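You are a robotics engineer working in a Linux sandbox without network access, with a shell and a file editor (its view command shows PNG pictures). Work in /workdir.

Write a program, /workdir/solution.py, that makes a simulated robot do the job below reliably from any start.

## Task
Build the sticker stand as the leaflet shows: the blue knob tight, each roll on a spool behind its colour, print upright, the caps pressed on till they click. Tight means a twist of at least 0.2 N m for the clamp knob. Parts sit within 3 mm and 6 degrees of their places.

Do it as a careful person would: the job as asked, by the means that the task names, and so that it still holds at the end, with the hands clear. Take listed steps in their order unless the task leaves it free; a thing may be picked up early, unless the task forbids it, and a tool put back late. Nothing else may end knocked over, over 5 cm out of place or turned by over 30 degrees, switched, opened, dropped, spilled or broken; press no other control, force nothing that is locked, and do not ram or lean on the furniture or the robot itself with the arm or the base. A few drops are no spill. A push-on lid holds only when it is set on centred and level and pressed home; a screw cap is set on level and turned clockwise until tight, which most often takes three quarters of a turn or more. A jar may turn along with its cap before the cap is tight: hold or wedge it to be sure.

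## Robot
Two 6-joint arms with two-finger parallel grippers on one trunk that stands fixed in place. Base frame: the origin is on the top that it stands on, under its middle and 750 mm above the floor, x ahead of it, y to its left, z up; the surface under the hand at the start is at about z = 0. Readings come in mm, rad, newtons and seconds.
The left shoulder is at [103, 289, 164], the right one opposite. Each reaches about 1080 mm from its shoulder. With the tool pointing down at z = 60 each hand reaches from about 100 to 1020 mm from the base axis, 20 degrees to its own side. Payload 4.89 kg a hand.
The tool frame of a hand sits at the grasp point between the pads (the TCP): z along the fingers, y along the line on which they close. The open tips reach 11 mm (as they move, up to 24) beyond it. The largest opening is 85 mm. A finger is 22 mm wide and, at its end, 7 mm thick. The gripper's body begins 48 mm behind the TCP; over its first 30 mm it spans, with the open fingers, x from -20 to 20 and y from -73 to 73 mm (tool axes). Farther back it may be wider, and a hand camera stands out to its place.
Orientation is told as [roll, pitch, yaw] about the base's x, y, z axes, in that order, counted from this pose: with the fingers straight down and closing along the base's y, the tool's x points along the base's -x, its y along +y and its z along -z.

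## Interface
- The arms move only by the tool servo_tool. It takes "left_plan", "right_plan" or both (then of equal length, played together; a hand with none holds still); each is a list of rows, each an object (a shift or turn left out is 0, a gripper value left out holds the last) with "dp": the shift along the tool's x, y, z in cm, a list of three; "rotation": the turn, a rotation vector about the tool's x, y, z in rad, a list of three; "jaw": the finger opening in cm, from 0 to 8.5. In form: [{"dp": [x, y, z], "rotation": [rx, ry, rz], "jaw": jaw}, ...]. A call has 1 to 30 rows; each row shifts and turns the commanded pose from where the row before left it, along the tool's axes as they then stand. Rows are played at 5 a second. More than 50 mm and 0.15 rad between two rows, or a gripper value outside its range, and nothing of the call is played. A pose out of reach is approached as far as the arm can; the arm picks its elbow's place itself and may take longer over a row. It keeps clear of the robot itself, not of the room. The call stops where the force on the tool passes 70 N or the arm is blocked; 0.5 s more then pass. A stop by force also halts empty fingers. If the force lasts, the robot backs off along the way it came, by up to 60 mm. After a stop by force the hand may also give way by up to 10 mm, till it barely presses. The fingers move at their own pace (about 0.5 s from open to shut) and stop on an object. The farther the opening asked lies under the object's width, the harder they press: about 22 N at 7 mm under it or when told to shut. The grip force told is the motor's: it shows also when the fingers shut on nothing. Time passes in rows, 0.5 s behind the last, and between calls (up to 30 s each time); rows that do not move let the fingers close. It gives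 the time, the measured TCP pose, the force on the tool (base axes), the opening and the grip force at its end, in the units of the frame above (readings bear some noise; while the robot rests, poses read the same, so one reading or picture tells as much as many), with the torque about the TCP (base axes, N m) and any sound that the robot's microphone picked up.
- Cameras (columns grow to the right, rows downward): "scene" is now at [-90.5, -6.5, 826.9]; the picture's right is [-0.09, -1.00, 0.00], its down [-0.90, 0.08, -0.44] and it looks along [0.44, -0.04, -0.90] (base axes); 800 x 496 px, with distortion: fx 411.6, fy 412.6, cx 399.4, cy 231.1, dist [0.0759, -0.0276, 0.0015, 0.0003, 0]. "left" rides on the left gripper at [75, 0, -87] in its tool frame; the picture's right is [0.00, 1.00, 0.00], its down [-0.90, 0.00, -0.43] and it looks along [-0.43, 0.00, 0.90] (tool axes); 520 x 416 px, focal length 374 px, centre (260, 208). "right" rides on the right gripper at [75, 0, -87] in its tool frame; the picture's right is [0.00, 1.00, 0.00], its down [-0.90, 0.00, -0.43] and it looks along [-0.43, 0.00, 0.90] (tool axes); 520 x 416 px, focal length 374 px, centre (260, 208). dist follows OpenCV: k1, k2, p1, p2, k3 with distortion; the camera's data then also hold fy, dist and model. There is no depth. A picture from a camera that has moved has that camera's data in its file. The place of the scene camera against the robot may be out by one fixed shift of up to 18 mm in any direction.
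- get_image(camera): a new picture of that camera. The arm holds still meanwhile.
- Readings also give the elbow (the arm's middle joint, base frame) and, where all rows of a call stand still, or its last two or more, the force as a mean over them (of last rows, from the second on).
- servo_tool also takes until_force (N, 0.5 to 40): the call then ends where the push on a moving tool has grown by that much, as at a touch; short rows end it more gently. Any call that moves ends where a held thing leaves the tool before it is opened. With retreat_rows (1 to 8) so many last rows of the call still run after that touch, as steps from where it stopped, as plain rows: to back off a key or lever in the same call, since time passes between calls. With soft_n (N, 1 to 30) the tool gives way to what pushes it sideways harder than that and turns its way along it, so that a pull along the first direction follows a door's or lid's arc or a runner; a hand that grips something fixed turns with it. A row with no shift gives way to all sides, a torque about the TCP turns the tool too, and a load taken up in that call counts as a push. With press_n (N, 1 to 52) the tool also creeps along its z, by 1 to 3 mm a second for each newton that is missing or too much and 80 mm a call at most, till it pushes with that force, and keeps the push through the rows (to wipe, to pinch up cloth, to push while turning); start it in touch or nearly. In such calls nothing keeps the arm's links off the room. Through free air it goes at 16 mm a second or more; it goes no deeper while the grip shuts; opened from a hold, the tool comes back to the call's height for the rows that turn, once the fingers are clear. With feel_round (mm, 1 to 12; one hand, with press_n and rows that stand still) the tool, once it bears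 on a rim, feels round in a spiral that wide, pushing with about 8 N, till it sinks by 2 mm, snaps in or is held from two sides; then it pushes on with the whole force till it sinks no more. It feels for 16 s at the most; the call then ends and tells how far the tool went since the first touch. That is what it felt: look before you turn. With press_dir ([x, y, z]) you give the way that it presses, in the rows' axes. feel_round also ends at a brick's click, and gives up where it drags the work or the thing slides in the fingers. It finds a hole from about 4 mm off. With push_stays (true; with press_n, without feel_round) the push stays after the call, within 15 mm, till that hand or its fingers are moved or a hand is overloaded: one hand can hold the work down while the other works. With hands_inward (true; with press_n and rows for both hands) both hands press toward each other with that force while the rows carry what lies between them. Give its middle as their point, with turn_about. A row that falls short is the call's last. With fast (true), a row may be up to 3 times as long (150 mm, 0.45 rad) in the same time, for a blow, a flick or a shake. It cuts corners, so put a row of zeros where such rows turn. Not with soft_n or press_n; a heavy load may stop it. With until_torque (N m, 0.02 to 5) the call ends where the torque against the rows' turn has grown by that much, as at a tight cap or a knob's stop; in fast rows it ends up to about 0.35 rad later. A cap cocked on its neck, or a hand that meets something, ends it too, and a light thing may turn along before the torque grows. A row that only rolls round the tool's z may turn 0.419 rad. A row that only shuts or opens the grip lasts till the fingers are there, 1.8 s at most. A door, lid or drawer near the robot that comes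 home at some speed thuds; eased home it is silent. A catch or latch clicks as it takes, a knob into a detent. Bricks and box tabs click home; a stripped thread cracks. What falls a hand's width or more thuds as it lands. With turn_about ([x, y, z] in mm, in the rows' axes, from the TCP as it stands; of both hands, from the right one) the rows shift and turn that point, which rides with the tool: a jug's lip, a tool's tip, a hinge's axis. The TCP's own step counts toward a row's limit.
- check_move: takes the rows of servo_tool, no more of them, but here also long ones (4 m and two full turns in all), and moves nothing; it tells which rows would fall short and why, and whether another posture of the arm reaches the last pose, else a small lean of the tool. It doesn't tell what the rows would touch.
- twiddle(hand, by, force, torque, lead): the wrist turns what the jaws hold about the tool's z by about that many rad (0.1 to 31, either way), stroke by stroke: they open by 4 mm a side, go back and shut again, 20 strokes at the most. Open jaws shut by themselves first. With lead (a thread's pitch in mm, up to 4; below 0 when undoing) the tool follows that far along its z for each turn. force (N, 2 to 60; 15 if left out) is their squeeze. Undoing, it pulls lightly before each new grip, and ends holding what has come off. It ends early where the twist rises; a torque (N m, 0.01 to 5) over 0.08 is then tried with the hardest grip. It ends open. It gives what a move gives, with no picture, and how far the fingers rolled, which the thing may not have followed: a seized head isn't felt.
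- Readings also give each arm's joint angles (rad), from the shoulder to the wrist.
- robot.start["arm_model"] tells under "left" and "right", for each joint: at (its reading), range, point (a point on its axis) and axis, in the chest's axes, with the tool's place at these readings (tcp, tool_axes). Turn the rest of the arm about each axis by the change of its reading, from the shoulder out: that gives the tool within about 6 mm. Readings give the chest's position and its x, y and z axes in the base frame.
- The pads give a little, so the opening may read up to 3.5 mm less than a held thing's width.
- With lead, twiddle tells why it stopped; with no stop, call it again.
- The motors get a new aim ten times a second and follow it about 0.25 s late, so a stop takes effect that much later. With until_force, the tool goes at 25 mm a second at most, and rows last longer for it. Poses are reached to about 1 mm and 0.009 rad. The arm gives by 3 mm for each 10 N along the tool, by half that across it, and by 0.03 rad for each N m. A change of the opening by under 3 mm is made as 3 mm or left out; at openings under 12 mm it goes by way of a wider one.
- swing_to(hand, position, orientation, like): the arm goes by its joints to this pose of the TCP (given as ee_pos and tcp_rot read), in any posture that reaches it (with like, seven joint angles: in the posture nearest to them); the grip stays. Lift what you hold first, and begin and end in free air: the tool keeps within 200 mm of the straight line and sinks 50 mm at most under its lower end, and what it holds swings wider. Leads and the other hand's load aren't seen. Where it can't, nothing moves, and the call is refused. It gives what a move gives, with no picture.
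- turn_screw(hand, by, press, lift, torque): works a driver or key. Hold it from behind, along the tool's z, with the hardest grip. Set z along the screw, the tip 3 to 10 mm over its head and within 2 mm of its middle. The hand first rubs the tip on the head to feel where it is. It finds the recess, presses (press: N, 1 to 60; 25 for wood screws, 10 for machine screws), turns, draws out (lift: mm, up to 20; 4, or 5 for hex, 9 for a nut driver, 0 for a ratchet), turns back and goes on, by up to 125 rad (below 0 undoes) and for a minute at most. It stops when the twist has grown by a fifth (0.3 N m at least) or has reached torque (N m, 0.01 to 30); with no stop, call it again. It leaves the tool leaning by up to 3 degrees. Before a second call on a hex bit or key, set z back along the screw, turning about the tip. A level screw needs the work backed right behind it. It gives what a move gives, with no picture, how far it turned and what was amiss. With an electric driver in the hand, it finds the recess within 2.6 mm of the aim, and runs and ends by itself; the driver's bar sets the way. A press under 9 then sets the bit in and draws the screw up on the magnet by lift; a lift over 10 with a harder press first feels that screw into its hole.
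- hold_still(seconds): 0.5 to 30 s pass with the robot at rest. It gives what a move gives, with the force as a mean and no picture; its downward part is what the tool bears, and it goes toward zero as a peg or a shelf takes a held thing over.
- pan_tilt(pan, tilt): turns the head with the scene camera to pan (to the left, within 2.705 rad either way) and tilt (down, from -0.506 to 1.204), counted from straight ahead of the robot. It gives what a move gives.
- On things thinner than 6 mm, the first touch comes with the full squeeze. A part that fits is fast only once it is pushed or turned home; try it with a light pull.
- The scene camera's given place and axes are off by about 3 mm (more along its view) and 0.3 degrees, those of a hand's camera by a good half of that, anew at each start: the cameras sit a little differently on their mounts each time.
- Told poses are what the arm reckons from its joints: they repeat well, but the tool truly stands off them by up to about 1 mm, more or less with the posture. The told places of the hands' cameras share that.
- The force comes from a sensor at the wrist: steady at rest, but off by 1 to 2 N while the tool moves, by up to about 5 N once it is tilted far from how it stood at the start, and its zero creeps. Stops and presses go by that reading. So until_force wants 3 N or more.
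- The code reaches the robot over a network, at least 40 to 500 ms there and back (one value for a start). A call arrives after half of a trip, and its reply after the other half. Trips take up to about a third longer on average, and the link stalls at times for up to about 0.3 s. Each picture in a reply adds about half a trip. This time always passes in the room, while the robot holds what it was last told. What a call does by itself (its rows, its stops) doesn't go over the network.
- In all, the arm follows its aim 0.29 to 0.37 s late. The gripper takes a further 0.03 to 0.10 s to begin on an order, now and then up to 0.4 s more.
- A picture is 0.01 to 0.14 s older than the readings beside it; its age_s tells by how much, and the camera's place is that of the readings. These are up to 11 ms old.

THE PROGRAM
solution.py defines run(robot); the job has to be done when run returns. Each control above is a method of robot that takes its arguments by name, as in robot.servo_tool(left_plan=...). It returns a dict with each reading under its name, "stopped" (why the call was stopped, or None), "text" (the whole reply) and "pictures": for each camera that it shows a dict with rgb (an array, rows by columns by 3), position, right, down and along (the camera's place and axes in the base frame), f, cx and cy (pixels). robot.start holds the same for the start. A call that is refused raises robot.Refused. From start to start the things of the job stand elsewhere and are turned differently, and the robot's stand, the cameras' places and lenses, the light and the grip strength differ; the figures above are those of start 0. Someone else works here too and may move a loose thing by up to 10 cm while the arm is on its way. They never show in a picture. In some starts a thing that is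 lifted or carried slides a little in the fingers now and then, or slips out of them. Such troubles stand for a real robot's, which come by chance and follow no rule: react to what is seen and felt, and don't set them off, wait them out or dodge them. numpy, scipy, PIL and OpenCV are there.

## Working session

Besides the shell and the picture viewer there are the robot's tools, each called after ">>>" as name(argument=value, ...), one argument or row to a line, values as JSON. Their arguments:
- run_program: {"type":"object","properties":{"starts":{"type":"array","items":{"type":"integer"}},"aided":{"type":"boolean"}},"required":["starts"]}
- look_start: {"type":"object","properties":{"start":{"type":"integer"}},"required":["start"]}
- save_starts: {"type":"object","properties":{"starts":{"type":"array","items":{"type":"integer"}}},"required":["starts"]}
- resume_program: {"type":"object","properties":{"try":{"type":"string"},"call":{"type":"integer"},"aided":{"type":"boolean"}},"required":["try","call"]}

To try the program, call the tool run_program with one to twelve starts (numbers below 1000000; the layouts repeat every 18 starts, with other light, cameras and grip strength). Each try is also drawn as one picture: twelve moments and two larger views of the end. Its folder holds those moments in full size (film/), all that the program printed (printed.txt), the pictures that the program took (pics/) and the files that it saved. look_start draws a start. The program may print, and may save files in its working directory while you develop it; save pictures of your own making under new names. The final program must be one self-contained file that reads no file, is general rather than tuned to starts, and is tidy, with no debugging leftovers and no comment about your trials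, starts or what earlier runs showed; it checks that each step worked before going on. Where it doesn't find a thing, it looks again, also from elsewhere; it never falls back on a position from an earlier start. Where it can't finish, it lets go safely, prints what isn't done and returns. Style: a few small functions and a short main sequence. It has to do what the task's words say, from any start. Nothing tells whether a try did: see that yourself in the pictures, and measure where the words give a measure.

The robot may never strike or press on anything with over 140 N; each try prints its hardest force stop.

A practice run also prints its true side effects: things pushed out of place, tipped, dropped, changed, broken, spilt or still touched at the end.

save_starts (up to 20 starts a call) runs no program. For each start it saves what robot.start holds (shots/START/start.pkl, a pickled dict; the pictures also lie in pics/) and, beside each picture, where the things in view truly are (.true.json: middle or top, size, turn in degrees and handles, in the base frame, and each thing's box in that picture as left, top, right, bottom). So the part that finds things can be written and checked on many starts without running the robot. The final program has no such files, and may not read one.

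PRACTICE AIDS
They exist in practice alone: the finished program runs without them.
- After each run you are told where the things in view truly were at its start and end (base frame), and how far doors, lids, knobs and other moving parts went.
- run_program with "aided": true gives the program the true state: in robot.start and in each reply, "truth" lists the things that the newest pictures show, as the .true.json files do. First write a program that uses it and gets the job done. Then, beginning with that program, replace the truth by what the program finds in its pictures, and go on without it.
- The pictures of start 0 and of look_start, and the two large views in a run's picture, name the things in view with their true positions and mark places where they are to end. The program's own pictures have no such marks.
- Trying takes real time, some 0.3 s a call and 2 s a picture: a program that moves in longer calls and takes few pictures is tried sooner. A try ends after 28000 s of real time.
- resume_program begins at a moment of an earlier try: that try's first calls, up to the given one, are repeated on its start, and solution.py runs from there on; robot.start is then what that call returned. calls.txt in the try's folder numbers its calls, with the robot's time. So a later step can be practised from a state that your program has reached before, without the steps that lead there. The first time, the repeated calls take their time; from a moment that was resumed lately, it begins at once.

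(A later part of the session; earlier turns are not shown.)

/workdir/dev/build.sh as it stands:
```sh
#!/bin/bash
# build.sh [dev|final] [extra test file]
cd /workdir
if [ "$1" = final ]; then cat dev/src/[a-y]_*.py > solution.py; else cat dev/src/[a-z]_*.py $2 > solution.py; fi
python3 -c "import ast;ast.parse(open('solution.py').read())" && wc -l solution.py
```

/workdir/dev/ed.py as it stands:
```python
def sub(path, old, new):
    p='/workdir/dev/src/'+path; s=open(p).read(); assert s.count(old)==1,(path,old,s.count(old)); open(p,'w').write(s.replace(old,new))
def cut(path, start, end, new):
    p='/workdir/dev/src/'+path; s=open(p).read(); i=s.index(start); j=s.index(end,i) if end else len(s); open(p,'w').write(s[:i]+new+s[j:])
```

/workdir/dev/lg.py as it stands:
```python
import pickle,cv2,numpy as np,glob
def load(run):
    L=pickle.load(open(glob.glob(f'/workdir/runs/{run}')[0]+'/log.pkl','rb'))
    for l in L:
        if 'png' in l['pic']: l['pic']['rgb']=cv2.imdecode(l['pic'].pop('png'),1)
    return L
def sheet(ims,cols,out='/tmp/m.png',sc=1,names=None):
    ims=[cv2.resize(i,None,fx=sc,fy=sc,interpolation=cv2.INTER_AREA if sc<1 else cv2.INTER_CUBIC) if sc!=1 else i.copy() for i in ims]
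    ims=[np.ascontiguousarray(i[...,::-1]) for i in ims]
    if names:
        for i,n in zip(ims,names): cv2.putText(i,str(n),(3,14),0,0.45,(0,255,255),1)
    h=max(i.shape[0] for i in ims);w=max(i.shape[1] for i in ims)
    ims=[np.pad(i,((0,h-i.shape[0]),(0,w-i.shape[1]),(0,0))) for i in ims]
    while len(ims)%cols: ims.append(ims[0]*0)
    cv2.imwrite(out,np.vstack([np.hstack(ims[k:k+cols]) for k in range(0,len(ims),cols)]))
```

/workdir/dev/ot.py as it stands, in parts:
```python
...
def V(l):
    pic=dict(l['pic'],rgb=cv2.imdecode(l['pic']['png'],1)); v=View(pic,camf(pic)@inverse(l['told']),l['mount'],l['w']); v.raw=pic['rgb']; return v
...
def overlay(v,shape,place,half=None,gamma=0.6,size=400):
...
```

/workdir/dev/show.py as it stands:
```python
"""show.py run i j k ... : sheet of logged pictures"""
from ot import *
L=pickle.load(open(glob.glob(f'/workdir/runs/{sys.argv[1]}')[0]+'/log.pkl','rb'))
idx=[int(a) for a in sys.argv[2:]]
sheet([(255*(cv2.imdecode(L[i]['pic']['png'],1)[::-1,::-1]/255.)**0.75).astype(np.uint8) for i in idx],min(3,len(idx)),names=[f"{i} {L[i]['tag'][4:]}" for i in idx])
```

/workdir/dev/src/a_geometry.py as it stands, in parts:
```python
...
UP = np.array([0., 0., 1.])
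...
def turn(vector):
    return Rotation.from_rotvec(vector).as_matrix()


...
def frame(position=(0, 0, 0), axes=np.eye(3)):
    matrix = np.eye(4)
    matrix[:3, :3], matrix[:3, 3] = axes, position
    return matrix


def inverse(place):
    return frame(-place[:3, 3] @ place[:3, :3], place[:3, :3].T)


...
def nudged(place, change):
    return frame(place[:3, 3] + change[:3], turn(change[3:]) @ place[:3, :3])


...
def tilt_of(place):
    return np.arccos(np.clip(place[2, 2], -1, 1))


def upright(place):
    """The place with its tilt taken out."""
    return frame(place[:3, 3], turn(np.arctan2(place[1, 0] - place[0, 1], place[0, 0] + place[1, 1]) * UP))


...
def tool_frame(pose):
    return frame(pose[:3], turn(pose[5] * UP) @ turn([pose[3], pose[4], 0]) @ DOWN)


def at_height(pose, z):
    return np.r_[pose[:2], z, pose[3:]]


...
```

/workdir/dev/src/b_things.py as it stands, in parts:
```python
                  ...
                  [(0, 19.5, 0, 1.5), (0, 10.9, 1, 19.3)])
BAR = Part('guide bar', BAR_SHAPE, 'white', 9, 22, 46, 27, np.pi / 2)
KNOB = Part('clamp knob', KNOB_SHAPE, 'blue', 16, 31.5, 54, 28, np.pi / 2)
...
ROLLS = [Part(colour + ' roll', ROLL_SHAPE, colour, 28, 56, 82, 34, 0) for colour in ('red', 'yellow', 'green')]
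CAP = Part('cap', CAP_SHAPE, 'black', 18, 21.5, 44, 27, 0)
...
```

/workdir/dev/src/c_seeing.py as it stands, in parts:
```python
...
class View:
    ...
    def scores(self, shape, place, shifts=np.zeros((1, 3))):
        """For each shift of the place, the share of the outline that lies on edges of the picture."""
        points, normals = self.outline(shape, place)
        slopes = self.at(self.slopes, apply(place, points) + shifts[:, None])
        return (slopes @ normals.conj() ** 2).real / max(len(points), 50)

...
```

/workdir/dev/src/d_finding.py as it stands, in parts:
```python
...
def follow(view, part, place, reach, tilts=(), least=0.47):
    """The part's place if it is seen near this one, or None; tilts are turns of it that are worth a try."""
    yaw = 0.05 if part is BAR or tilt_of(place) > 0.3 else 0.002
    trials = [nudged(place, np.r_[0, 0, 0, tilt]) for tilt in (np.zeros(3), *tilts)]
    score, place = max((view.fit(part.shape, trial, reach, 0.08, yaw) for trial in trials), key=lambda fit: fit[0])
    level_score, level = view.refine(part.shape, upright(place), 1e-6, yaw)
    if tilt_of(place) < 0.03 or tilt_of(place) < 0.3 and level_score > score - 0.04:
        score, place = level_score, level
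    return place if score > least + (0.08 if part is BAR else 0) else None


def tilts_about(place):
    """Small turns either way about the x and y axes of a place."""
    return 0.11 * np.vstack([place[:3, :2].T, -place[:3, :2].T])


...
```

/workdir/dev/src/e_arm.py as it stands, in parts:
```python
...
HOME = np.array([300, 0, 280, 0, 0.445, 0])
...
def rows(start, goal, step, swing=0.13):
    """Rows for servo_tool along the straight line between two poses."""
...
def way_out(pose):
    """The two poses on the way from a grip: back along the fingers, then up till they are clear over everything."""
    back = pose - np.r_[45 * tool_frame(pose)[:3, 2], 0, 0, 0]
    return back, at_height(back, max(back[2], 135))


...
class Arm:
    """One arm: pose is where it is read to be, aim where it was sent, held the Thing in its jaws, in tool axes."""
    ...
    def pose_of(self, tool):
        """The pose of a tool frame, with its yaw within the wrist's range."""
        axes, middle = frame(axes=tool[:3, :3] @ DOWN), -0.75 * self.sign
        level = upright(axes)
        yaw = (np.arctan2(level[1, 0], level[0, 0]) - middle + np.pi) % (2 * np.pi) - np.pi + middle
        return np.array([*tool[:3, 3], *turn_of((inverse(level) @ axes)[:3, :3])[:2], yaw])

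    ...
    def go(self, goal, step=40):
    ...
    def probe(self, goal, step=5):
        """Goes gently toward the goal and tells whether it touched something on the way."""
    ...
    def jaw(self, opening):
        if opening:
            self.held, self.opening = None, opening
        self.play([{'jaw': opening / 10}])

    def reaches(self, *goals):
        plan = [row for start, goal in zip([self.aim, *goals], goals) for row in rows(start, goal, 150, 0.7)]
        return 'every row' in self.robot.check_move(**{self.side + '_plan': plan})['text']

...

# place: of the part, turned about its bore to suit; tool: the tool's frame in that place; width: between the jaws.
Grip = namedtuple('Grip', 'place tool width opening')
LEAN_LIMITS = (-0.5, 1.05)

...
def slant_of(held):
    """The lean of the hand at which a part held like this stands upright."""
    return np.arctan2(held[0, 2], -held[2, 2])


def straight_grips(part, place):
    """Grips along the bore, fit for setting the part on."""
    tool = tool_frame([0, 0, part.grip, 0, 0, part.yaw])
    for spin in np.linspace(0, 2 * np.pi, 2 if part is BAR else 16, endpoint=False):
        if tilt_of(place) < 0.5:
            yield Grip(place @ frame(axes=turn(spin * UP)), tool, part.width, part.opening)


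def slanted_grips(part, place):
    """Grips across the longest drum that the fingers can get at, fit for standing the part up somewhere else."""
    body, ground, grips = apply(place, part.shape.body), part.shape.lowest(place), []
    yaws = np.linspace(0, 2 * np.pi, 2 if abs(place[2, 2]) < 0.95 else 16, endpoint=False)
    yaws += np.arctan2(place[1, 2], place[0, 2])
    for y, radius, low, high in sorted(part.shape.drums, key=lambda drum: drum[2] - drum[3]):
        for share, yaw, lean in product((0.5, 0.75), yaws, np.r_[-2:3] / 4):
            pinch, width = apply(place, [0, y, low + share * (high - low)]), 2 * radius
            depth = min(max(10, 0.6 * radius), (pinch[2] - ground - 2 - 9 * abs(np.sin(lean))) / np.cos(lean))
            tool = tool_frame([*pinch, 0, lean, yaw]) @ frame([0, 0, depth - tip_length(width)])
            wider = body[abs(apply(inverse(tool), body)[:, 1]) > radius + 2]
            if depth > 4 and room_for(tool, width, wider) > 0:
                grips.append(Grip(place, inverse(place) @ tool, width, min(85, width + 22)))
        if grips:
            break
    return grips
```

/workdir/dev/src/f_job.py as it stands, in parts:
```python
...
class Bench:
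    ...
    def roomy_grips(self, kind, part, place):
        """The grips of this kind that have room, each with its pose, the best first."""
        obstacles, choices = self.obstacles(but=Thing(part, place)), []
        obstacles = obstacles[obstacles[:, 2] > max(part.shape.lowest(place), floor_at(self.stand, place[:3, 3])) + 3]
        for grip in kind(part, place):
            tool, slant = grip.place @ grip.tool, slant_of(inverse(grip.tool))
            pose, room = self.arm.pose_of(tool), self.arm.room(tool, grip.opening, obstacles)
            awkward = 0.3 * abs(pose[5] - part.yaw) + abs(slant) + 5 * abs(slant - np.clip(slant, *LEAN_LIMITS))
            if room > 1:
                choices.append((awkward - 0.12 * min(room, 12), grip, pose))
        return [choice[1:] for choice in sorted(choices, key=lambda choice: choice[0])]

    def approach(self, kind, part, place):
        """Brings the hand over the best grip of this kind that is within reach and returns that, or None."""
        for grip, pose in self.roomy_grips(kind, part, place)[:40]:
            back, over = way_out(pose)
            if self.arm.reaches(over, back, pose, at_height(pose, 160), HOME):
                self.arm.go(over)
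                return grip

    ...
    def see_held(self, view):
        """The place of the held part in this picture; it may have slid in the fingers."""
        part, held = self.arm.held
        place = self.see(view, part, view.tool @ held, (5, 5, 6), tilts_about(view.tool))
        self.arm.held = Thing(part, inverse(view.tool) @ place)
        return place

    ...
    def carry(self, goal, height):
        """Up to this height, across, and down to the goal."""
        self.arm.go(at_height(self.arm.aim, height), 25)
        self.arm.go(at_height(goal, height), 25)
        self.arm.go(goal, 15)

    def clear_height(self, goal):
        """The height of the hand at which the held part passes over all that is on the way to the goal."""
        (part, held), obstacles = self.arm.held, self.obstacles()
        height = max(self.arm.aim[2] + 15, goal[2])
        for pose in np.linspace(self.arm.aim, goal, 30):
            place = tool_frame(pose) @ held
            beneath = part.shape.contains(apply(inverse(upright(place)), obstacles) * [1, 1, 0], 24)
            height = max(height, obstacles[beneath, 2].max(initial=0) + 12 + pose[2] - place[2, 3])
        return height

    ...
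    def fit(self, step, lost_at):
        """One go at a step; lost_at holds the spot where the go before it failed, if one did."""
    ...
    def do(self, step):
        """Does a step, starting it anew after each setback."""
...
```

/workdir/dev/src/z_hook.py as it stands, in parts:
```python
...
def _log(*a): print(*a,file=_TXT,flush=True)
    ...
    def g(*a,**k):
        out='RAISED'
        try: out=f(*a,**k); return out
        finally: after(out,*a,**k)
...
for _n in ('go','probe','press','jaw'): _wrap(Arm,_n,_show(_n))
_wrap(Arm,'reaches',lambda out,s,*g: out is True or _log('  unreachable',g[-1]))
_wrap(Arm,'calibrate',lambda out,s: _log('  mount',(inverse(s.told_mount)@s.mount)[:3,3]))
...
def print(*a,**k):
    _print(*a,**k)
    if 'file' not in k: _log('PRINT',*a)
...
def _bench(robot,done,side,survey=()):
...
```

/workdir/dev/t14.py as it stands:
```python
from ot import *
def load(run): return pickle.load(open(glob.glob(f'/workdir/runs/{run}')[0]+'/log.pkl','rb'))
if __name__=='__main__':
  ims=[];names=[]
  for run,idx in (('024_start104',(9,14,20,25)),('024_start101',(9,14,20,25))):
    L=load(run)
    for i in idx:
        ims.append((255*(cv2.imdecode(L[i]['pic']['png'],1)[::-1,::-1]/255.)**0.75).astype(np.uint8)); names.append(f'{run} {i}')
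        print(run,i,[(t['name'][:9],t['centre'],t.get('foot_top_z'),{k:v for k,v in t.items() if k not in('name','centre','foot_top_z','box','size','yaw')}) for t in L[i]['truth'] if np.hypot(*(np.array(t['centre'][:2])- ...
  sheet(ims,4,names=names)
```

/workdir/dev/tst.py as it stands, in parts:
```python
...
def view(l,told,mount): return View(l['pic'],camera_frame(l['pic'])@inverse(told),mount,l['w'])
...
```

```bash
cd /workdir; n=$(grep -n "PRINT red" runs/026_start111/log.txt | cut -d: -f1); sed -n $((n-16)),$((n+100))p runs/026_start111/log.txt | grep -v -E "unreach|jaw| go \[ ?(370|270|300)" | sed -E 's/ +/ /g; s/\[ /[/g; s/ = None//' | cut -c1-170
```

```text
look 37 _lk pick
 follow red roll OK [365.1 -370.24 8.76] tilt 0.0 yaw 0.0 d [0.08 -0.22 -0.12] score 0.88
[423.6] l go [365.1 -370.24 135. 0. 0. 0. ] -> [364.9 -370.3 135.4 -0. 0. -0. ] f [-0.1, 0.5, -0.3] w 85.1 
[428.2] l probe [365.1 -370.24 87.76 0. 0. 0. ] ('step', 10) = False -> [365.6 -370.6 87.8 -0. 0. 0.01] f [0.1, 0.1, 0.0] w 82.4 
[430.9] l probe [365.1 -370.24 42.76 0. 0. 0. ] ('step', 10) = False -> [365.5 -370.8 42.8 -0. 0. 0.01] f [0.0, 0.5, 0.6] w 82.4 
look 38 _lk pick
 follow red roll OK [364.91 -370.24 8.54] tilt 0.0 yaw 0.0 d [-0.19 0. -0.22] score 0.89
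[435.6] l go [365.1 -370.24 129.86 0. 0. 0. ] 25 -> [365.1 -370.5 130.1 -0. 0. 0.01] f [0.1, 0.2, -1.3] w 56.0 
[440.1] l go [355.54 59.96 129.86 -0. 0. 0.01] 25 -> [355.3 59.3 129.8 -0. 0. 0.01] f [0.0, -0.4, -1.1] w 56.0 
[441.3] l go [355.54 59.96 123.86 -0. 0. 0.01] 15 -> [355.2 60.3 124.2 -0. 0. 0.01] f [-0.3, 0.2, -1.1] w 56.0 
look 39 _lk look_at_stand
 stand [320.58 -40.22 0.41] tilt 0.0 yaw 0.1 score 0.97
 follow red roll OK [356.4 60.64 82.08] tilt 6.0 yaw 0.0 d [1.58 0.77 -7.61] score 0.54
== FIT red roll (35, 100, 27) RAISED
PRINT red roll: it has to be stood up and gripped anew
[444.3] l go [355.44 60.06 160. -0. 0. 0.01] 25 -> [355. 60.3 159.7 -0. 0. 0.01] f [0.2, 0.4, -1.0] w 56.0 
[446.5] l go [332.85 197.35 160. -0. 0.11 -0.52] 25 -> [332.4 196.5 159.7 0. 0.1 -0.52] f [-0.3, -0.1, -0.8] w 56.0 
[448.6] l go [332.85 197.35 75.59 -0. 0.11 -0.52] 15 -> [332.9 196.5 75.6 0. 0.1 -0.52] f [0.0, 0.2, -0.8] w 56.0 
[450.8] l probe [332.86 197.09 10. 0. 0.11 -0.52] ('step', 4) = True -> [332.6 196.7 57.5 0. 0.1 -0.52] f [-0.5, 0.1, -0.3] w 56.0 stopped in row 7 (left hand): the force
[453.4] l go [336.92 194.69 102.25 0. 0.11 -0.52] -> [336.4 194.8 102.8 0. 0.1 -0.52] f [0.0, 0.4, -0.8] w 82.1 
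[454.5] l go [336.92 194.69 135. 0. 0.11 -0.52] -> [336.4 194.8 135.7 0. 0.11 -0.53] f [-0.2, 0.3, -0.7] w 82.1 
look 40 _lk find_stand
[461.2] l go [355.48 59.82 150. 0. 0. 0. ] -> [355.9 59.7 151. 0. 0.01 0. ] f [-0.5, -0.2, 0.0] w 85.1 
look 41 _lk look_at_stand
 stand [320.68 -40.33 0.14] tilt 0.0 yaw 0.1 score 0.97
 follow red roll LOST [356.55 59.38 18.91] tilt 4.3 yaw 0.0 d [0.98 -0.32 -12.23] score 0.18
[464.0] l go [362.6 196.7 280. 0. 0.45 0. ] -> [362.4 197.1 279.4 -0. 0.44 0. ] f [1.0, -0.1, -0.7] w 85.1 
look 42 _lk survey
 survey [333. 197.] {} red r[329 199 8]
[471.9] l go [359.17 199.13 140. 0. 0.45 0. ] -> [359.1 199.1 140.2 -0. 0.45 0. ] f [1.2, -0.2, 0.1] w 85.1 
look 43 _lk survey
 survey [329. 199.] {'height': 140} red r[330 199 8]
look 44 _lk calibrate
 mount [0.21 -0.13 0.6 ]
[489.6] r go [329.54 199.14 135. -0. 0. -0. ] -> [329.3 199. 135.1 -0. 0. 0. ] f [-0.9, 0.2, -0.1] w 85.1 
look 45 _lk pick
 follow red roll OK [328.93 198.83 7.84] tilt 0.0 yaw 0.0 d [-0.61 -0.31 -0.11] score 0.92
[492.2] r go [328.93 198.83 135. 0. 0. 0. ] -> [329.3 199.1 135.2 0. 0. 0. ] f [-1.0, -0.2, -0.2] w 85.1 
[496.8] r probe [328.93 198.83 86.84 0. 0. 0. ] ('step', 10) = False -> [329.5 198.3 87.7 0. 0. 0. ] f [-0.4, 0.0, -0.2] w 82.4 
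[499.6] r probe [328.93 198.83 41.84 0. 0. 0. ] ('step', 10) = False -> [329.2 198.4 42.1 0. 0. 0. ] f [-0.4, -0.4, -0.4] w 82.4 
look 46 _lk pick
 follow red roll OK [328.68 199.04 7.8 ] tilt 0.0 yaw 0.0 d [-0.25 0.21 -0.04] score 0.92
[503.9] r go [328.93 198.83 129.84 0. 0. 0. ] 25 -> [328.9 198.2 129.6 0. 0. 0. ] f [-0.6, 0.6, -0.9] w 55.6 
[506.0] r go [356.09 59.7 129.84 0. -0. 0. ] 25 -> [355.4 59. 129.7 0. 0. 0. ] f [0.2, -0.2, -1.0] w 55.6 
[507.1] r go [356.09 59.7 123.84 0. -0. 0. ] 15 -> [355.6 59.2 123.5 0. 0. 0. ] f [-0.3, 0.1, -0.6] w 55.6 
look 47 _lk look_at_stand
 stand [320.2 -40.12 -0.05] tilt 0.0 yaw 0.0 score 0.98
 follow red roll OK [355.12 59.15 88.91] tilt 0.0 yaw -0.0 d [-0.11 0. 0.54] score 0.87
[509.3] r go [355.84 59.88 120.11 -0. 0. 0. ] -> [355.8 60. 120.1 0. 0. 0. ] f [-0.1, 0.6, -0.7] w 55.6 
[513.4] r probe [355.83 59.92 57.12 -0. 0. 0. ] ('step', np.float64(4.199273689774166)) = True -> [356. 59.9 61.2 0. 0. 0. ] f [-1.0, 0.7, 1.1] w 55.6 stopped in row 15 (
look 48 _lk lower
 follow red roll OK [355.34 59.48 26.76] tilt 0.0 yaw -0.0 d [-0.04 -0.01 0.08] score 0.80
[517.0] r go [355.84 59.92 106.2 -0. 0. 0. ] -> [356. 59.5 106.1 0. 0. 0. ] f [-0.5, 0.0, -0.8] w 82.8 
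[518.2] r go [355.84 59.92 135. -0. 0. 0. ] -> [356. 59.7 134.6 0. 0. 0. ] f [-0.4, -0.2, -1.0] w 82.8 
[521.1] r go [355.2 59.88 150. 0. 0. 0. ] -> [354.8 60. 150.5 0. 0. 0. ] f [-0.4, 0.5, -0.8] w 85.1 
look 49 _lk look_at_stand
 stand [320.04 -40.25 -0.2 ] tilt 0.0 yaw 0.1 score 0.97
 follow red roll OK [355. 59.5 27.61] tilt 0.0 yaw 0.1 d [0.1 -0.31 -3.19] score 0.85
== FIT red roll (35, 100, 27) None
[524.6] r go [328. -270.11 280. 0. 0.45 -0. ] -> [327.7 -270.4 280.2 0. 0.45 -0. ] f [-0.7, 0.4, -0.4] w 85.1 
look 50 _lk survey
 survey [298. -270.] {} yello[297 -270 9] green[394 -277 6] cap[204 -351 5] cap[199 -275 8] cap[294 -347 6]
look 51 _lk calibrate
 mount [-0.74 1.15 -2.93]
[542.1] l go [297.45 -270.08 135. 0. -0. -0. ] -> [297.5 -270.1 135.1 0. 0. -0. ] f [-0.2, 0.3, -0.7] w 85.1 
look 52 _lk pick
 follow yellow roll OK [297.85 -270.19 8.96] tilt 0.0 yaw -0.0 d [0.39 -0.11 0.06] score 0.94
[544.6] l go [297.85 -270.19 135. -0. 0. -0. ] -> [297.5 -270. 135.1 0. -0. -0. ] f [-0.6, 0.7, -0.1] w 85.1 
[548.5] l probe [297.85 -270.19 87.96 -0. 0. -0. ] ('step', 10) = False -> [297.8 -270. 88.5 0. -0. -0. ] f [-0.6, 0.0, -0.3] w 82.1 
[551.3] l probe [297.85 -270.19 42.96 -0. 0. -0. ] ('step', 10) = False -> [298.1 -270.2 43.2 0. -0. -0. ] f [-0.3, 0.3, -0.1] w 82.1 
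look 53 _lk pick
 follow yellow roll OK [297.84 -270.17 8.68] tilt 0.0 yaw -0.0 d [-0.01 0.02 -0.28] score 0.90
[555.5] l go [297.85 -270.19 129.82 -0. 0. -0. ] 25 = RAISED -> [297.9 -270. 130.2 -0. -0. -0. ] f [-0.2, 0.5, -0.7] w 0.0 stopped in row 4 (left hand): the held thing le
== FIT yellow roll (35, 0, 27) RAISED
PRINT yellow roll: it slipped out of the fingers
[558.6] l go [297.77 -269.91 175.2 -0. -0. -0. ] -> [297.7 -269.7 175.3 -0. -0. -0. ] f [0.0, 0.3, -0.6] w 82.4 
[559.7] l go [297.77 -269.91 175.2 -0. -0. -0. ] -> [297.8 -269.7 175. -0. -0. -0. ] f [-0.1, 0.0, -0.7] w 82.4 
look 54 _lk find_stand
[566.6] l go [355.04 -40.2 150. 0. 0. 0. ] -> [354.7 -39.9 150.1 0. 0. -0. ] f [-0.2, 0.4, -0.1] w 85.1 
look 55 _lk look_at_stand
 stand [320.15 -40.48 0.29] tilt 0.0 yaw 0.0 score 0.91
 follow yellow roll LOST [357.97 -39.47 28.15] tilt 1.0 yaw 0.0 d [2.82 0.98 -3.13] score 0.17
[569.9] l go [327.9 -270. 280. 0. 0.45 0. ] -> [327.4 -269.3 279.8 -0. 0.44 -0. ] f [1.2, 0.5, -0.7] w 85.1 
look 56 _lk survey
 survey [298. -270.] {} yello[298 -269 9] green[394 -277 7] cap[200 -275 8] cap[295 -347 8] cap[205 -350 7]
[579.2] l go [327.71 -269.31 140. 0. 0.45 0. ] -> [328.1 -268.7 139.8 -0. 0.44 -0. ] f [0.8, 0.1, 0.2] w 85.1 
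look 57 _lk survey
 survey [298. -269.] {'height': 140} yello[298 -269 9] green[394 -277 9] cap[201 -275 9] cap[206 -349 10] cap[295 -347 9]
[584.4] l go [297.71 -269.46 135. 0. 0. -0. ] -> [297.8 -269.7 135.1 -0. 0. 0. ] f [0.4, 0.6, -1.0] w 85.1 
look 58 _lk pick
 follow yellow roll OK [297.45 -269.73 8.96] tilt 0.0 yaw -0.0 d [-0.26 -0.28 0.1 ] score 0.94
[586.8] l go [297.45 -269.73 135. -0. 0. -0. ] -> [297.8 -269.7 134.9 -0. 0. -0. ] f [0.7, 0.4, -1.1] w 85.1 
```

```bash
cd /workdir; cat > /tmp/t.py <<'EOF'
def _test(robot):
    a=Arm(robot,'right')
    def why(*goals):
        plan=[row for s,g in zip([a.aim,*goals],goals) for row in rows(s,g,150,0.7)]
        return robot.check_move(right_plan=plan)['text']
    p=np.array([104,-4,27,0,0,1.5])
    print(why(at_height(p,135))[:400]); print(why(at_height(p,135),p)[:400])
    for yaw in (1.5,-1.64):
        for roll in (0,):
            print('yaw',yaw,'roll',roll)
            for y in (-100,-60,-30,0,30,60,100):
                print(y,''.join('+' if 'every row' in why(np.array([x,y,135,roll,0,yaw]),np.array([x,y,27,roll,0,yaw])) else '.' for x in (60,75,90,100,110,120,135)))
    for roll in (-0.3,-0.15,0.15,0.3):
        print('roll',roll,''.join('+' if 'every row' in why(*way_out(np.array([x,0,27,roll,0,1.5]))[::-1],np.array([x,0,27,roll,0,1.5])) else '.' for x in (60,75,90,100,110,120,135)))
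    a.jaw(46)
    print('jaw 46',''.join('+' if 'every row' in why(np.array([x,0,135,0,0,1.5]),np.array([x,0,27,0,0,1.5])) else '.' for x in (60,75,90,100,110,120,135)))
EOF
dev/build.sh dev /tmp/t.py; sed -n 18,26p runs/026_start106/calls.txt
```

```text
1056 solution.py
18 26.0 s servo_tool
19 26.1 s get_image
20 29.0 s check_move
21 31.6 s servo_tool
22 31.8 s get_image
23 33.9 s check_move
24 34.0 s check_move
25 36.4 s servo_tool
26 39.0 s servo_tool
```

>>> resume_program(
  try="026_start106",
  call=22,
)

```text
start 106: the program ran to its end; ended at 50 s after 138 calls; force stops 0; side effects: none; picture: runs/027_start106/film.png
truly, at the start (base frame, mm): roll spool middle [360.0, 200.0, 32.0], turned -90.0 degrees; red sticker roll middle [377.0, -366.0, 28.0], turned 35.0 degrees; roll spool middle [235.0, 205.0, 32.0], turned -90.0 degrees; yellow sticker roll middle [285.0, -275.0, 28.0], turned -90.0 degrees; roll spool middle [300.0, 310.0, 32.0], turned -90.0 degrees; green sticker roll middle [380.0, -275.0, 28.0], turned -90.0 degrees; guide bar middle [105.0, -6.0, 26.0], turned -94.0 degrees; spindle cap middle [200.0, -275.0, 19.0], turned -90.0 degrees; spindle cap middle [205.0, -350.0, 19.0], turned -90.0 degrees; spindle cap middle [280.0, -365.0, 19.0], turned -90.0 degrees; clamp knob middle [200.0, 295.0, 17.0], turned -90.0 degrees; leaflet middle [545.0, -40.0, 133.0], turned -90.0 degrees; sticker stand base middle [320.0, -40.0, 45.0], turned -90.0 degrees; sticker kit board middle [295.0, -40.0, 19.0], turned -90.0 degrees
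truly, at the end (base frame, mm): roll spool middle [360.0, 200.0, 32.0], turned -90.0 degrees; red sticker roll middle [377.0, -366.0, 28.0], turned 35.0 degrees; roll spool middle [235.0, 205.0, 32.0], turned -90.0 degrees; yellow sticker roll middle [285.0, -275.0, 28.0], turned -90.0 degrees; roll spool middle [300.0, 310.0, 32.0], turned -90.0 degrees; green sticker roll middle [380.0, -275.0, 28.0], turned -90.0 degrees; guide bar middle [105.0, -6.0, 26.0], turned -94.0 degrees; spindle cap middle [200.0, -275.0, 19.0], turned -90.0 degrees; spindle cap middle [205.0, -350.0, 19.0], turned -90.0 degrees; spindle cap middle [280.0, -365.0, 19.0], turned -90.0 degrees; clamp knob middle [200.0, 295.0, 17.0], turned -90.0 degrees; sticker stand base middle [320.0, -40.0, 45.0], turned -90.0 degrees; sticker kit board middle [295.0, -40.0, 19.0], turned -90.0 degrees; leaflet middle [545.0, -40.0, 133.0], turned -90.0 degrees
every row is in reach
right hand would fall short: row 4 (row 4: the arm would meet the robot's body; short by 32.0 mm and 0.0 rad; no clear posture reaches the last pose from here; it does with the tool turned by [0.035, 0.524, 0.0] rad about the base axes)
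yaw 1.5 roll 0
-100 +++++++
-60 ..+++++
-30 ....+++
0 ....+++
30 ....+++
60 .++++++
100 +++++++
yaw -1.64 roll 0
-100 +++++++
-60 ..+++++
-30 ....+++
0 ....+++
30 ....+++
60 .++++++
100 +++++++
roll -0.3 .......
roll -0.15 .....++
roll 0.15 ....+++
roll 0.3 ....+++
jaw 46 ...++++
```

```bash
cd /workdir/dev; cat ot.py; python3 show.py '026_start111' 38 39 47
```

```text
"""offline test helpers for the src/ pieces"""
import glob,pickle,time,collections,sys
import numpy as np, cv2
_src=''.join(open(f).read() for f in sorted(glob.glob('/workdir/dev/src/[a-y]_*.py')))
exec(compile(_src,'solution','exec'))
sys.path.insert(0,'/workdir/dev')
from lg import sheet
np.set_printoptions(precision=2,suppress=True,linewidth=200)
def cached(): return pickle.load(open('/workdir/dev/cache.pkl','rb'))
def camf(p): return frame(p['position'],Rotation.from_matrix(np.transpose([p['right'],p['down'],p['along']])).as_matrix())
def V(l):
    pic=dict(l['pic'],rgb=cv2.imdecode(l['pic']['png'],1)); v=View(pic,camf(pic)@inverse(l['told']),l['mount'],l['w']); v.raw=pic['rgb']; return v
def part_of(name):
    for p,n in ((BAR,'guide bar'),(KNOB,'knob'),(SPOOL,'spool'),(ROLLS[0],'red'),(ROLLS[1],'yellow'),(ROLLS[2],'green'),(CAP,'cap')):
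        if n in name: return p
def true_place(t):
    c=t['centre']; bar='guide bar' in t['name']
    if 'base' in t['name']: return frame([c[0],c[1],0],turn([0,0,np.radians(t['yaw']+90)]))
    return frame([c[0],c[1],c[2]-26 if bar else t['foot_top_z'][0]],turn([0,0,np.radians(t['yaw']+90) if bar else 0]))
def true_stand(l):
    b=[t for t in l['truth'] if 'base' in t['name']]
    return true_place(b[0]) if b else None
def closest(l,k):
    c=[t for t in l['truth'] if part_of(t['name']) and k in part_of(t['name']).name]
    return min(c,key=lambda t:np.linalg.norm(np.array(t['centre'])-l['pose'][:3])) if c else None
def overlay(v,shape,place,half=None,gamma=0.6,size=400):
    P,_=v.outline(shape,place); uv=v.project(apply(place,P))
    if not len(uv): uv=v.project(place[None,:3,3]); half=half or 60
    c=(uv.max(0)+uv.min(0))/2; half=half or int((uv.max(0)-uv.min(0)).max()/2+8); sc=size/2/half
    x0,y0=c-half
    M=np.array([[sc,0,-x0*sc],[0,sc,-y0*sc]])
    im=cv2.warpAffine(v.raw,M,(size,size),flags=cv2.INTER_CUBIC); im=(255*(im/255.)**gamma).astype(np.uint8)
    for q in uv@M[:,:2].T+M[:,2]: cv2.circle(im,(int(round(q[0])),int(round(q[1]))),1,(255,0,255),-1)
    return im[::-1,::-1]
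```

View /tmp/m.png

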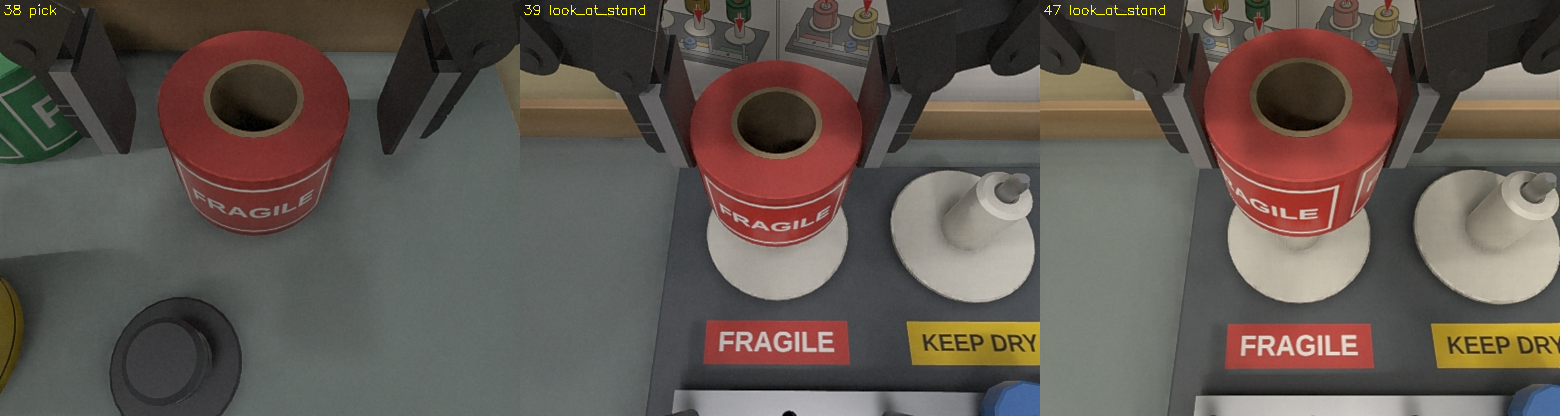

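```bash
cd /workdir/dev; cat > /tmp/a.py <<'EOF'
import sys; sys.path.insert(0,'/workdir/dev')
from t14 import *
ims=[]
for run,i,part in (('026_start111',39,ROLLS[0]),('026_start111',47,ROLLS[0]),('026_start106',65,CAP),('026_start106',73,CAP)):
    v=V(load(run)[i]); nominal=v.tool@inverse(tool_frame([0,0,part.grip,0,0,part.yaw]))
    for reach in ((5,5,6),(4,4,20)):
        t=time.time(); p=follow(v,part,nominal,reach,tilts_about(v.tool),least=0.3)
        print(run,i,reach,(p-nominal)[:3,3],np.degrees(tilt_of(p)).round(1),v.scores(part.shape,p),round(time.time()-t,1))
        ims.append(overlay(v,part.shape,p,size=300))
sheet(ims,4)
EOF
OMP_NUM_THREADS=1 python3 /tmp/a.py
```

```text
026_start111 39 (5, 5, 6) [-3.26 -4.18 -7.33] 5.2 [0.52] 0.6
026_start111 39 (4, 4, 20) [  0.85   0.05 -13.39] 0.0 [0.87] 0.8
026_start111 47 (5, 5, 6) [-0.63  0.   -0.16] 0.0 [0.87] 0.5
026_start111 47 (4, 4, 20) [-0.63  0.   -0.16] 0.0 [0.87] 0.8
026_start106 65 (5, 5, 6) [ 0.36  0.01 -1.09] 0.0 [0.69] 0.3
026_start106 65 (4, 4, 20) [ 4.51  0.1  -3.24] 6.1 [0.72] 0.5
026_start106 73 (5, 5, 6) [ 0.81 -0.07 -1.28] 0.0 [0.64] 0.3
026_start106 73 (4, 4, 20) [ 0.81 -0.07 -1.28] 0.0 [0.64] 0.4
```

View /tmp/m.png

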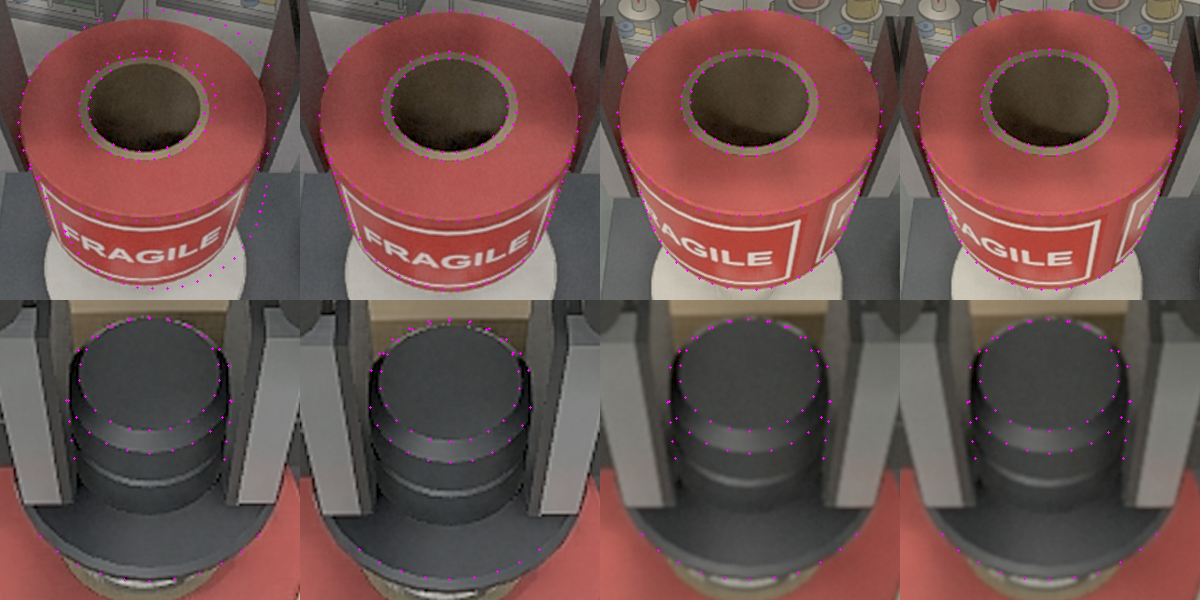

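```bash
cd /workdir/dev; python3 - <<'EOF'
from ed import *
cut('d_finding.py','''    trials = [nudged(place''','''def tilts_about''','''    fits = [view.fit(part.shape, nudged(place, np.r_[0, 0, 0, tilt]), reach, 0.08, yaw) for tilt in ((0, 0, 0), *tilts)]
    score, best = max(fits, key=lambda fit: fit[0])
    if tilt_of(place) < 0.3:
        level_score, level = view.fit(part.shape, upright(place), reach, 1e-6, yaw)
        if level_score > score - 0.06:
            score, best = level_score, level
    return best if score > least + (0.08 if part is BAR else 0) else None


''')
sub('f_job.py','view.tool @ held, (5, 5, 6), tilts_about','view.tool @ held, (4, 4, 20), tilts_about')
sub('f_job.py','''        """Up to this height, across, and down to the goal."""''','''        """Up to this height, across, and gently down toward the goal."""''')
sub('f_job.py','''        self.arm.go(goal, 15)
''','''        self.arm.probe(goal, step=10)
''')
sub('f_job.py','''passes over all that is on the way to the goal."""''','''passes over all on its way, even if it slides down."""''')
sub('f_job.py','max(initial=0) + 12 + pose[2]','max(initial=0) + 26 + pose[2]')
sub('e_arm.py','''    def reaches(self, *goals):
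        plan = [row for start, goal in zip([self.aim, *goals], goals) for row in rows(start, goal, 150, 0.7)]
        return''','''    def reaches(self, *goals, opening=None):
        """Whether the arm can pass through these poses; the jaws may take another opening at the first."""
        first, *rest = (rows(start, goal, 150, 0.7) for start, goal in zip([self.aim, *goals], goals))
        plan = sum(rest, first + [{'jaw': opening / 10} if opening else {}])
        return''')
sub('f_job.py','at_height(pose, 160), HOME):\n                self.arm.go(over)','at_height(pose, 160), HOME, opening=grip.opening):\n                self.arm.go(over)')
cut('e_arm.py','# place: of the part','LEAN_LIMITS','''# place: of the part, turned about its bore to suit; tool: the tool's frame in that place; width: between the jaws;
# cost: how much worse it is than the best grip of its kind.
Grip = namedtuple('Grip', 'place tool width opening cost')
''')
cut('e_arm.py','''    tool = tool_frame([0, 0, part.grip''','def slanted_grips','''    spins = np.linspace(0, 2 * np.pi, 2 if part is BAR else 16, endpoint=False)
    offsets = (0, 30, -30, 75, -75) if part is BAR else (0,)
    return [Grip(place @ frame(axes=turn(spin * UP)), tool_frame([0, y, part.grip, 0, 0, part.yaw]),
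                 part.width, part.opening, abs(y) / 25) for spin, y in product(spins, offsets) if tilt_of(place) < 0.5]


''')
sub('e_arm.py','''                grips.append(Grip(place, inverse(place) @ tool, width, min(85, width + 22)))
''','''                slant = slant_of(inverse(tool) @ place)
                cost = abs(slant) + 5 * abs(slant - np.clip(slant, *LEAN_LIMITS))
                grips.append(Grip(place, inverse(place) @ tool, width, min(85, width + 22), cost))
''')
cut('f_job.py','''            tool, slant = grip.place''','''        return [choice[1:]''','''            tool = grip.place @ grip.tool
            pose, room = self.arm.pose_of(tool), self.arm.room(tool, grip.opening, obstacles)
            if room > 1:
                choices.append((grip.cost + 0.3 * abs(pose[5] - part.yaw) - 0.12 * min(room, 12), grip, pose))
''')
sub('b_things.py',"'white', 9, 22, 46, 27","'white', 9, 22, 42, 27")
sub('z_hook.py',"lambda out,s,*g: out is True or _log('  unreachable',g[-1])","lambda out,s,*g,**k: out is True or _log('  unreachable',g[min(2,len(g)-1)])")
EOF
cat > /tmp/t.py <<'EOF'
def _test(robot):
    a=Arm(robot,'right')
    for opening in (85,46,42,32):
        print('jaw',opening,''.join('+' if a.reaches(np.array([x,0,135,0,0,1.5]),np.array([x,0,27,0,0,1.5]),opening=opening) else '.' for x in (75,85,90,95,100,105,110,120)))
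    b,steps=_bench(robot,0,'right')
    for step in steps[:2]: b.do(step)
EOF
./build.sh dev /tmp/t.py;  OMP_NUM_THREADS=1 python3 /tmp/a.py
```

```text
1051 solution.py
026_start111 39 (5, 5, 6) [-3.26 -4.18 -7.33] 5.2 [0.52] 0.6
026_start111 39 (4, 4, 20) [  0.85   0.06 -13.4 ] 0.0 [0.87] 0.9
026_start111 47 (5, 5, 6) [-0.63  0.   -0.16] 0.0 [0.87] 0.5
026_start111 47 (4, 4, 20) [-0.63  0.   -0.16] 0.0 [0.87] 0.8
026_start106 65 (5, 5, 6) [ 0.37  0.01 -1.1 ] 0.0 [0.68] 0.3
026_start106 65 (4, 4, 20) [ 0.37  0.01 -1.1 ] 0.0 [0.68] 0.5
026_start106 73 (5, 5, 6) [ 0.82 -0.07 -1.29] 0.0 [0.64] 0.3
026_start106 73 (4, 4, 20) [ 0.82 -0.07 -1.29] 0.0 [0.64] 0.6
```

>>> resume_program(
  try="026_start106",
  call=22,
)

```text
start 106: the program ran to its end; ended at 489 s after 213 calls; force stops 0; side effects: none; picture: runs/028_start106/film.png
truly, at the start (base frame, mm): roll spool middle [360.0, 200.0, 32.0], turned -90.0 degrees; red sticker roll middle [377.0, -366.0, 28.0], turned 35.0 degrees; roll spool middle [235.0, 205.0, 32.0], turned -90.0 degrees; yellow sticker roll middle [285.0, -275.0, 28.0], turned -90.0 degrees; roll spool middle [300.0, 310.0, 32.0], turned -90.0 degrees; green sticker roll middle [380.0, -275.0, 28.0], turned -90.0 degrees; guide bar middle [105.0, -6.0, 26.0], turned -94.0 degrees; spindle cap middle [200.0, -275.0, 19.0], turned -90.0 degrees; spindle cap middle [205.0, -350.0, 19.0], turned -90.0 degrees; spindle cap middle [280.0, -365.0, 19.0], turned -90.0 degrees; clamp knob middle [200.0, 295.0, 17.0], turned -90.0 degrees; leaflet middle [545.0, -40.0, 133.0], turned -90.0 degrees; sticker stand base middle [320.0, -40.0, 45.0], turned -90.0 degrees; sticker kit board middle [295.0, -40.0, 19.0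], turned -90.0 degrees
truly, at the end (base frame, mm): roll spool middle [360.0, 200.0, 32.0], turned -90.0 degrees; red sticker roll middle [377.0, -366.0, 28.0], turned 35.0 degrees; roll spool middle [235.0, 205.0, 32.0], turned -90.0 degrees; yellow sticker roll middle [285.0, -275.0, 28.0], turned -90.0 degrees; roll spool middle [300.0, 310.0, 32.0], turned -90.0 degrees; green sticker roll middle [380.0, -275.0, 28.0], turned -90.0 degrees; guide bar middle [265.0, -41.0, 46.0], turned -90.0 degrees; spindle cap middle [200.0, -275.0, 19.0], turned -90.0 degrees; spindle cap middle [205.0, -350.0, 19.0], turned -90.0 degrees; spindle cap middle [280.0, -365.0, 19.0], turned -90.0 degrees; clamp knob middle [265.0, -41.0, 41.0], turned 116.0 degrees; sticker stand base middle [320.0, -41.0, 45.0], turned -90.0 degrees; sticker kit board middle [295.0, -40.0, 19.0], turned -90.0 degrees; leaflet middle [545.0, -40.0, 133.0], turned -90.0 degrees
jaw 85 ......++
jaw 46 ......++
jaw 42 ......++
jaw 32 ......++
clamp knob: it does not get tight
clamp knob: there is no way to grip it
clamp knob: there is no way to grip it
clamp knob: it has to be stood up and gripped anew
```

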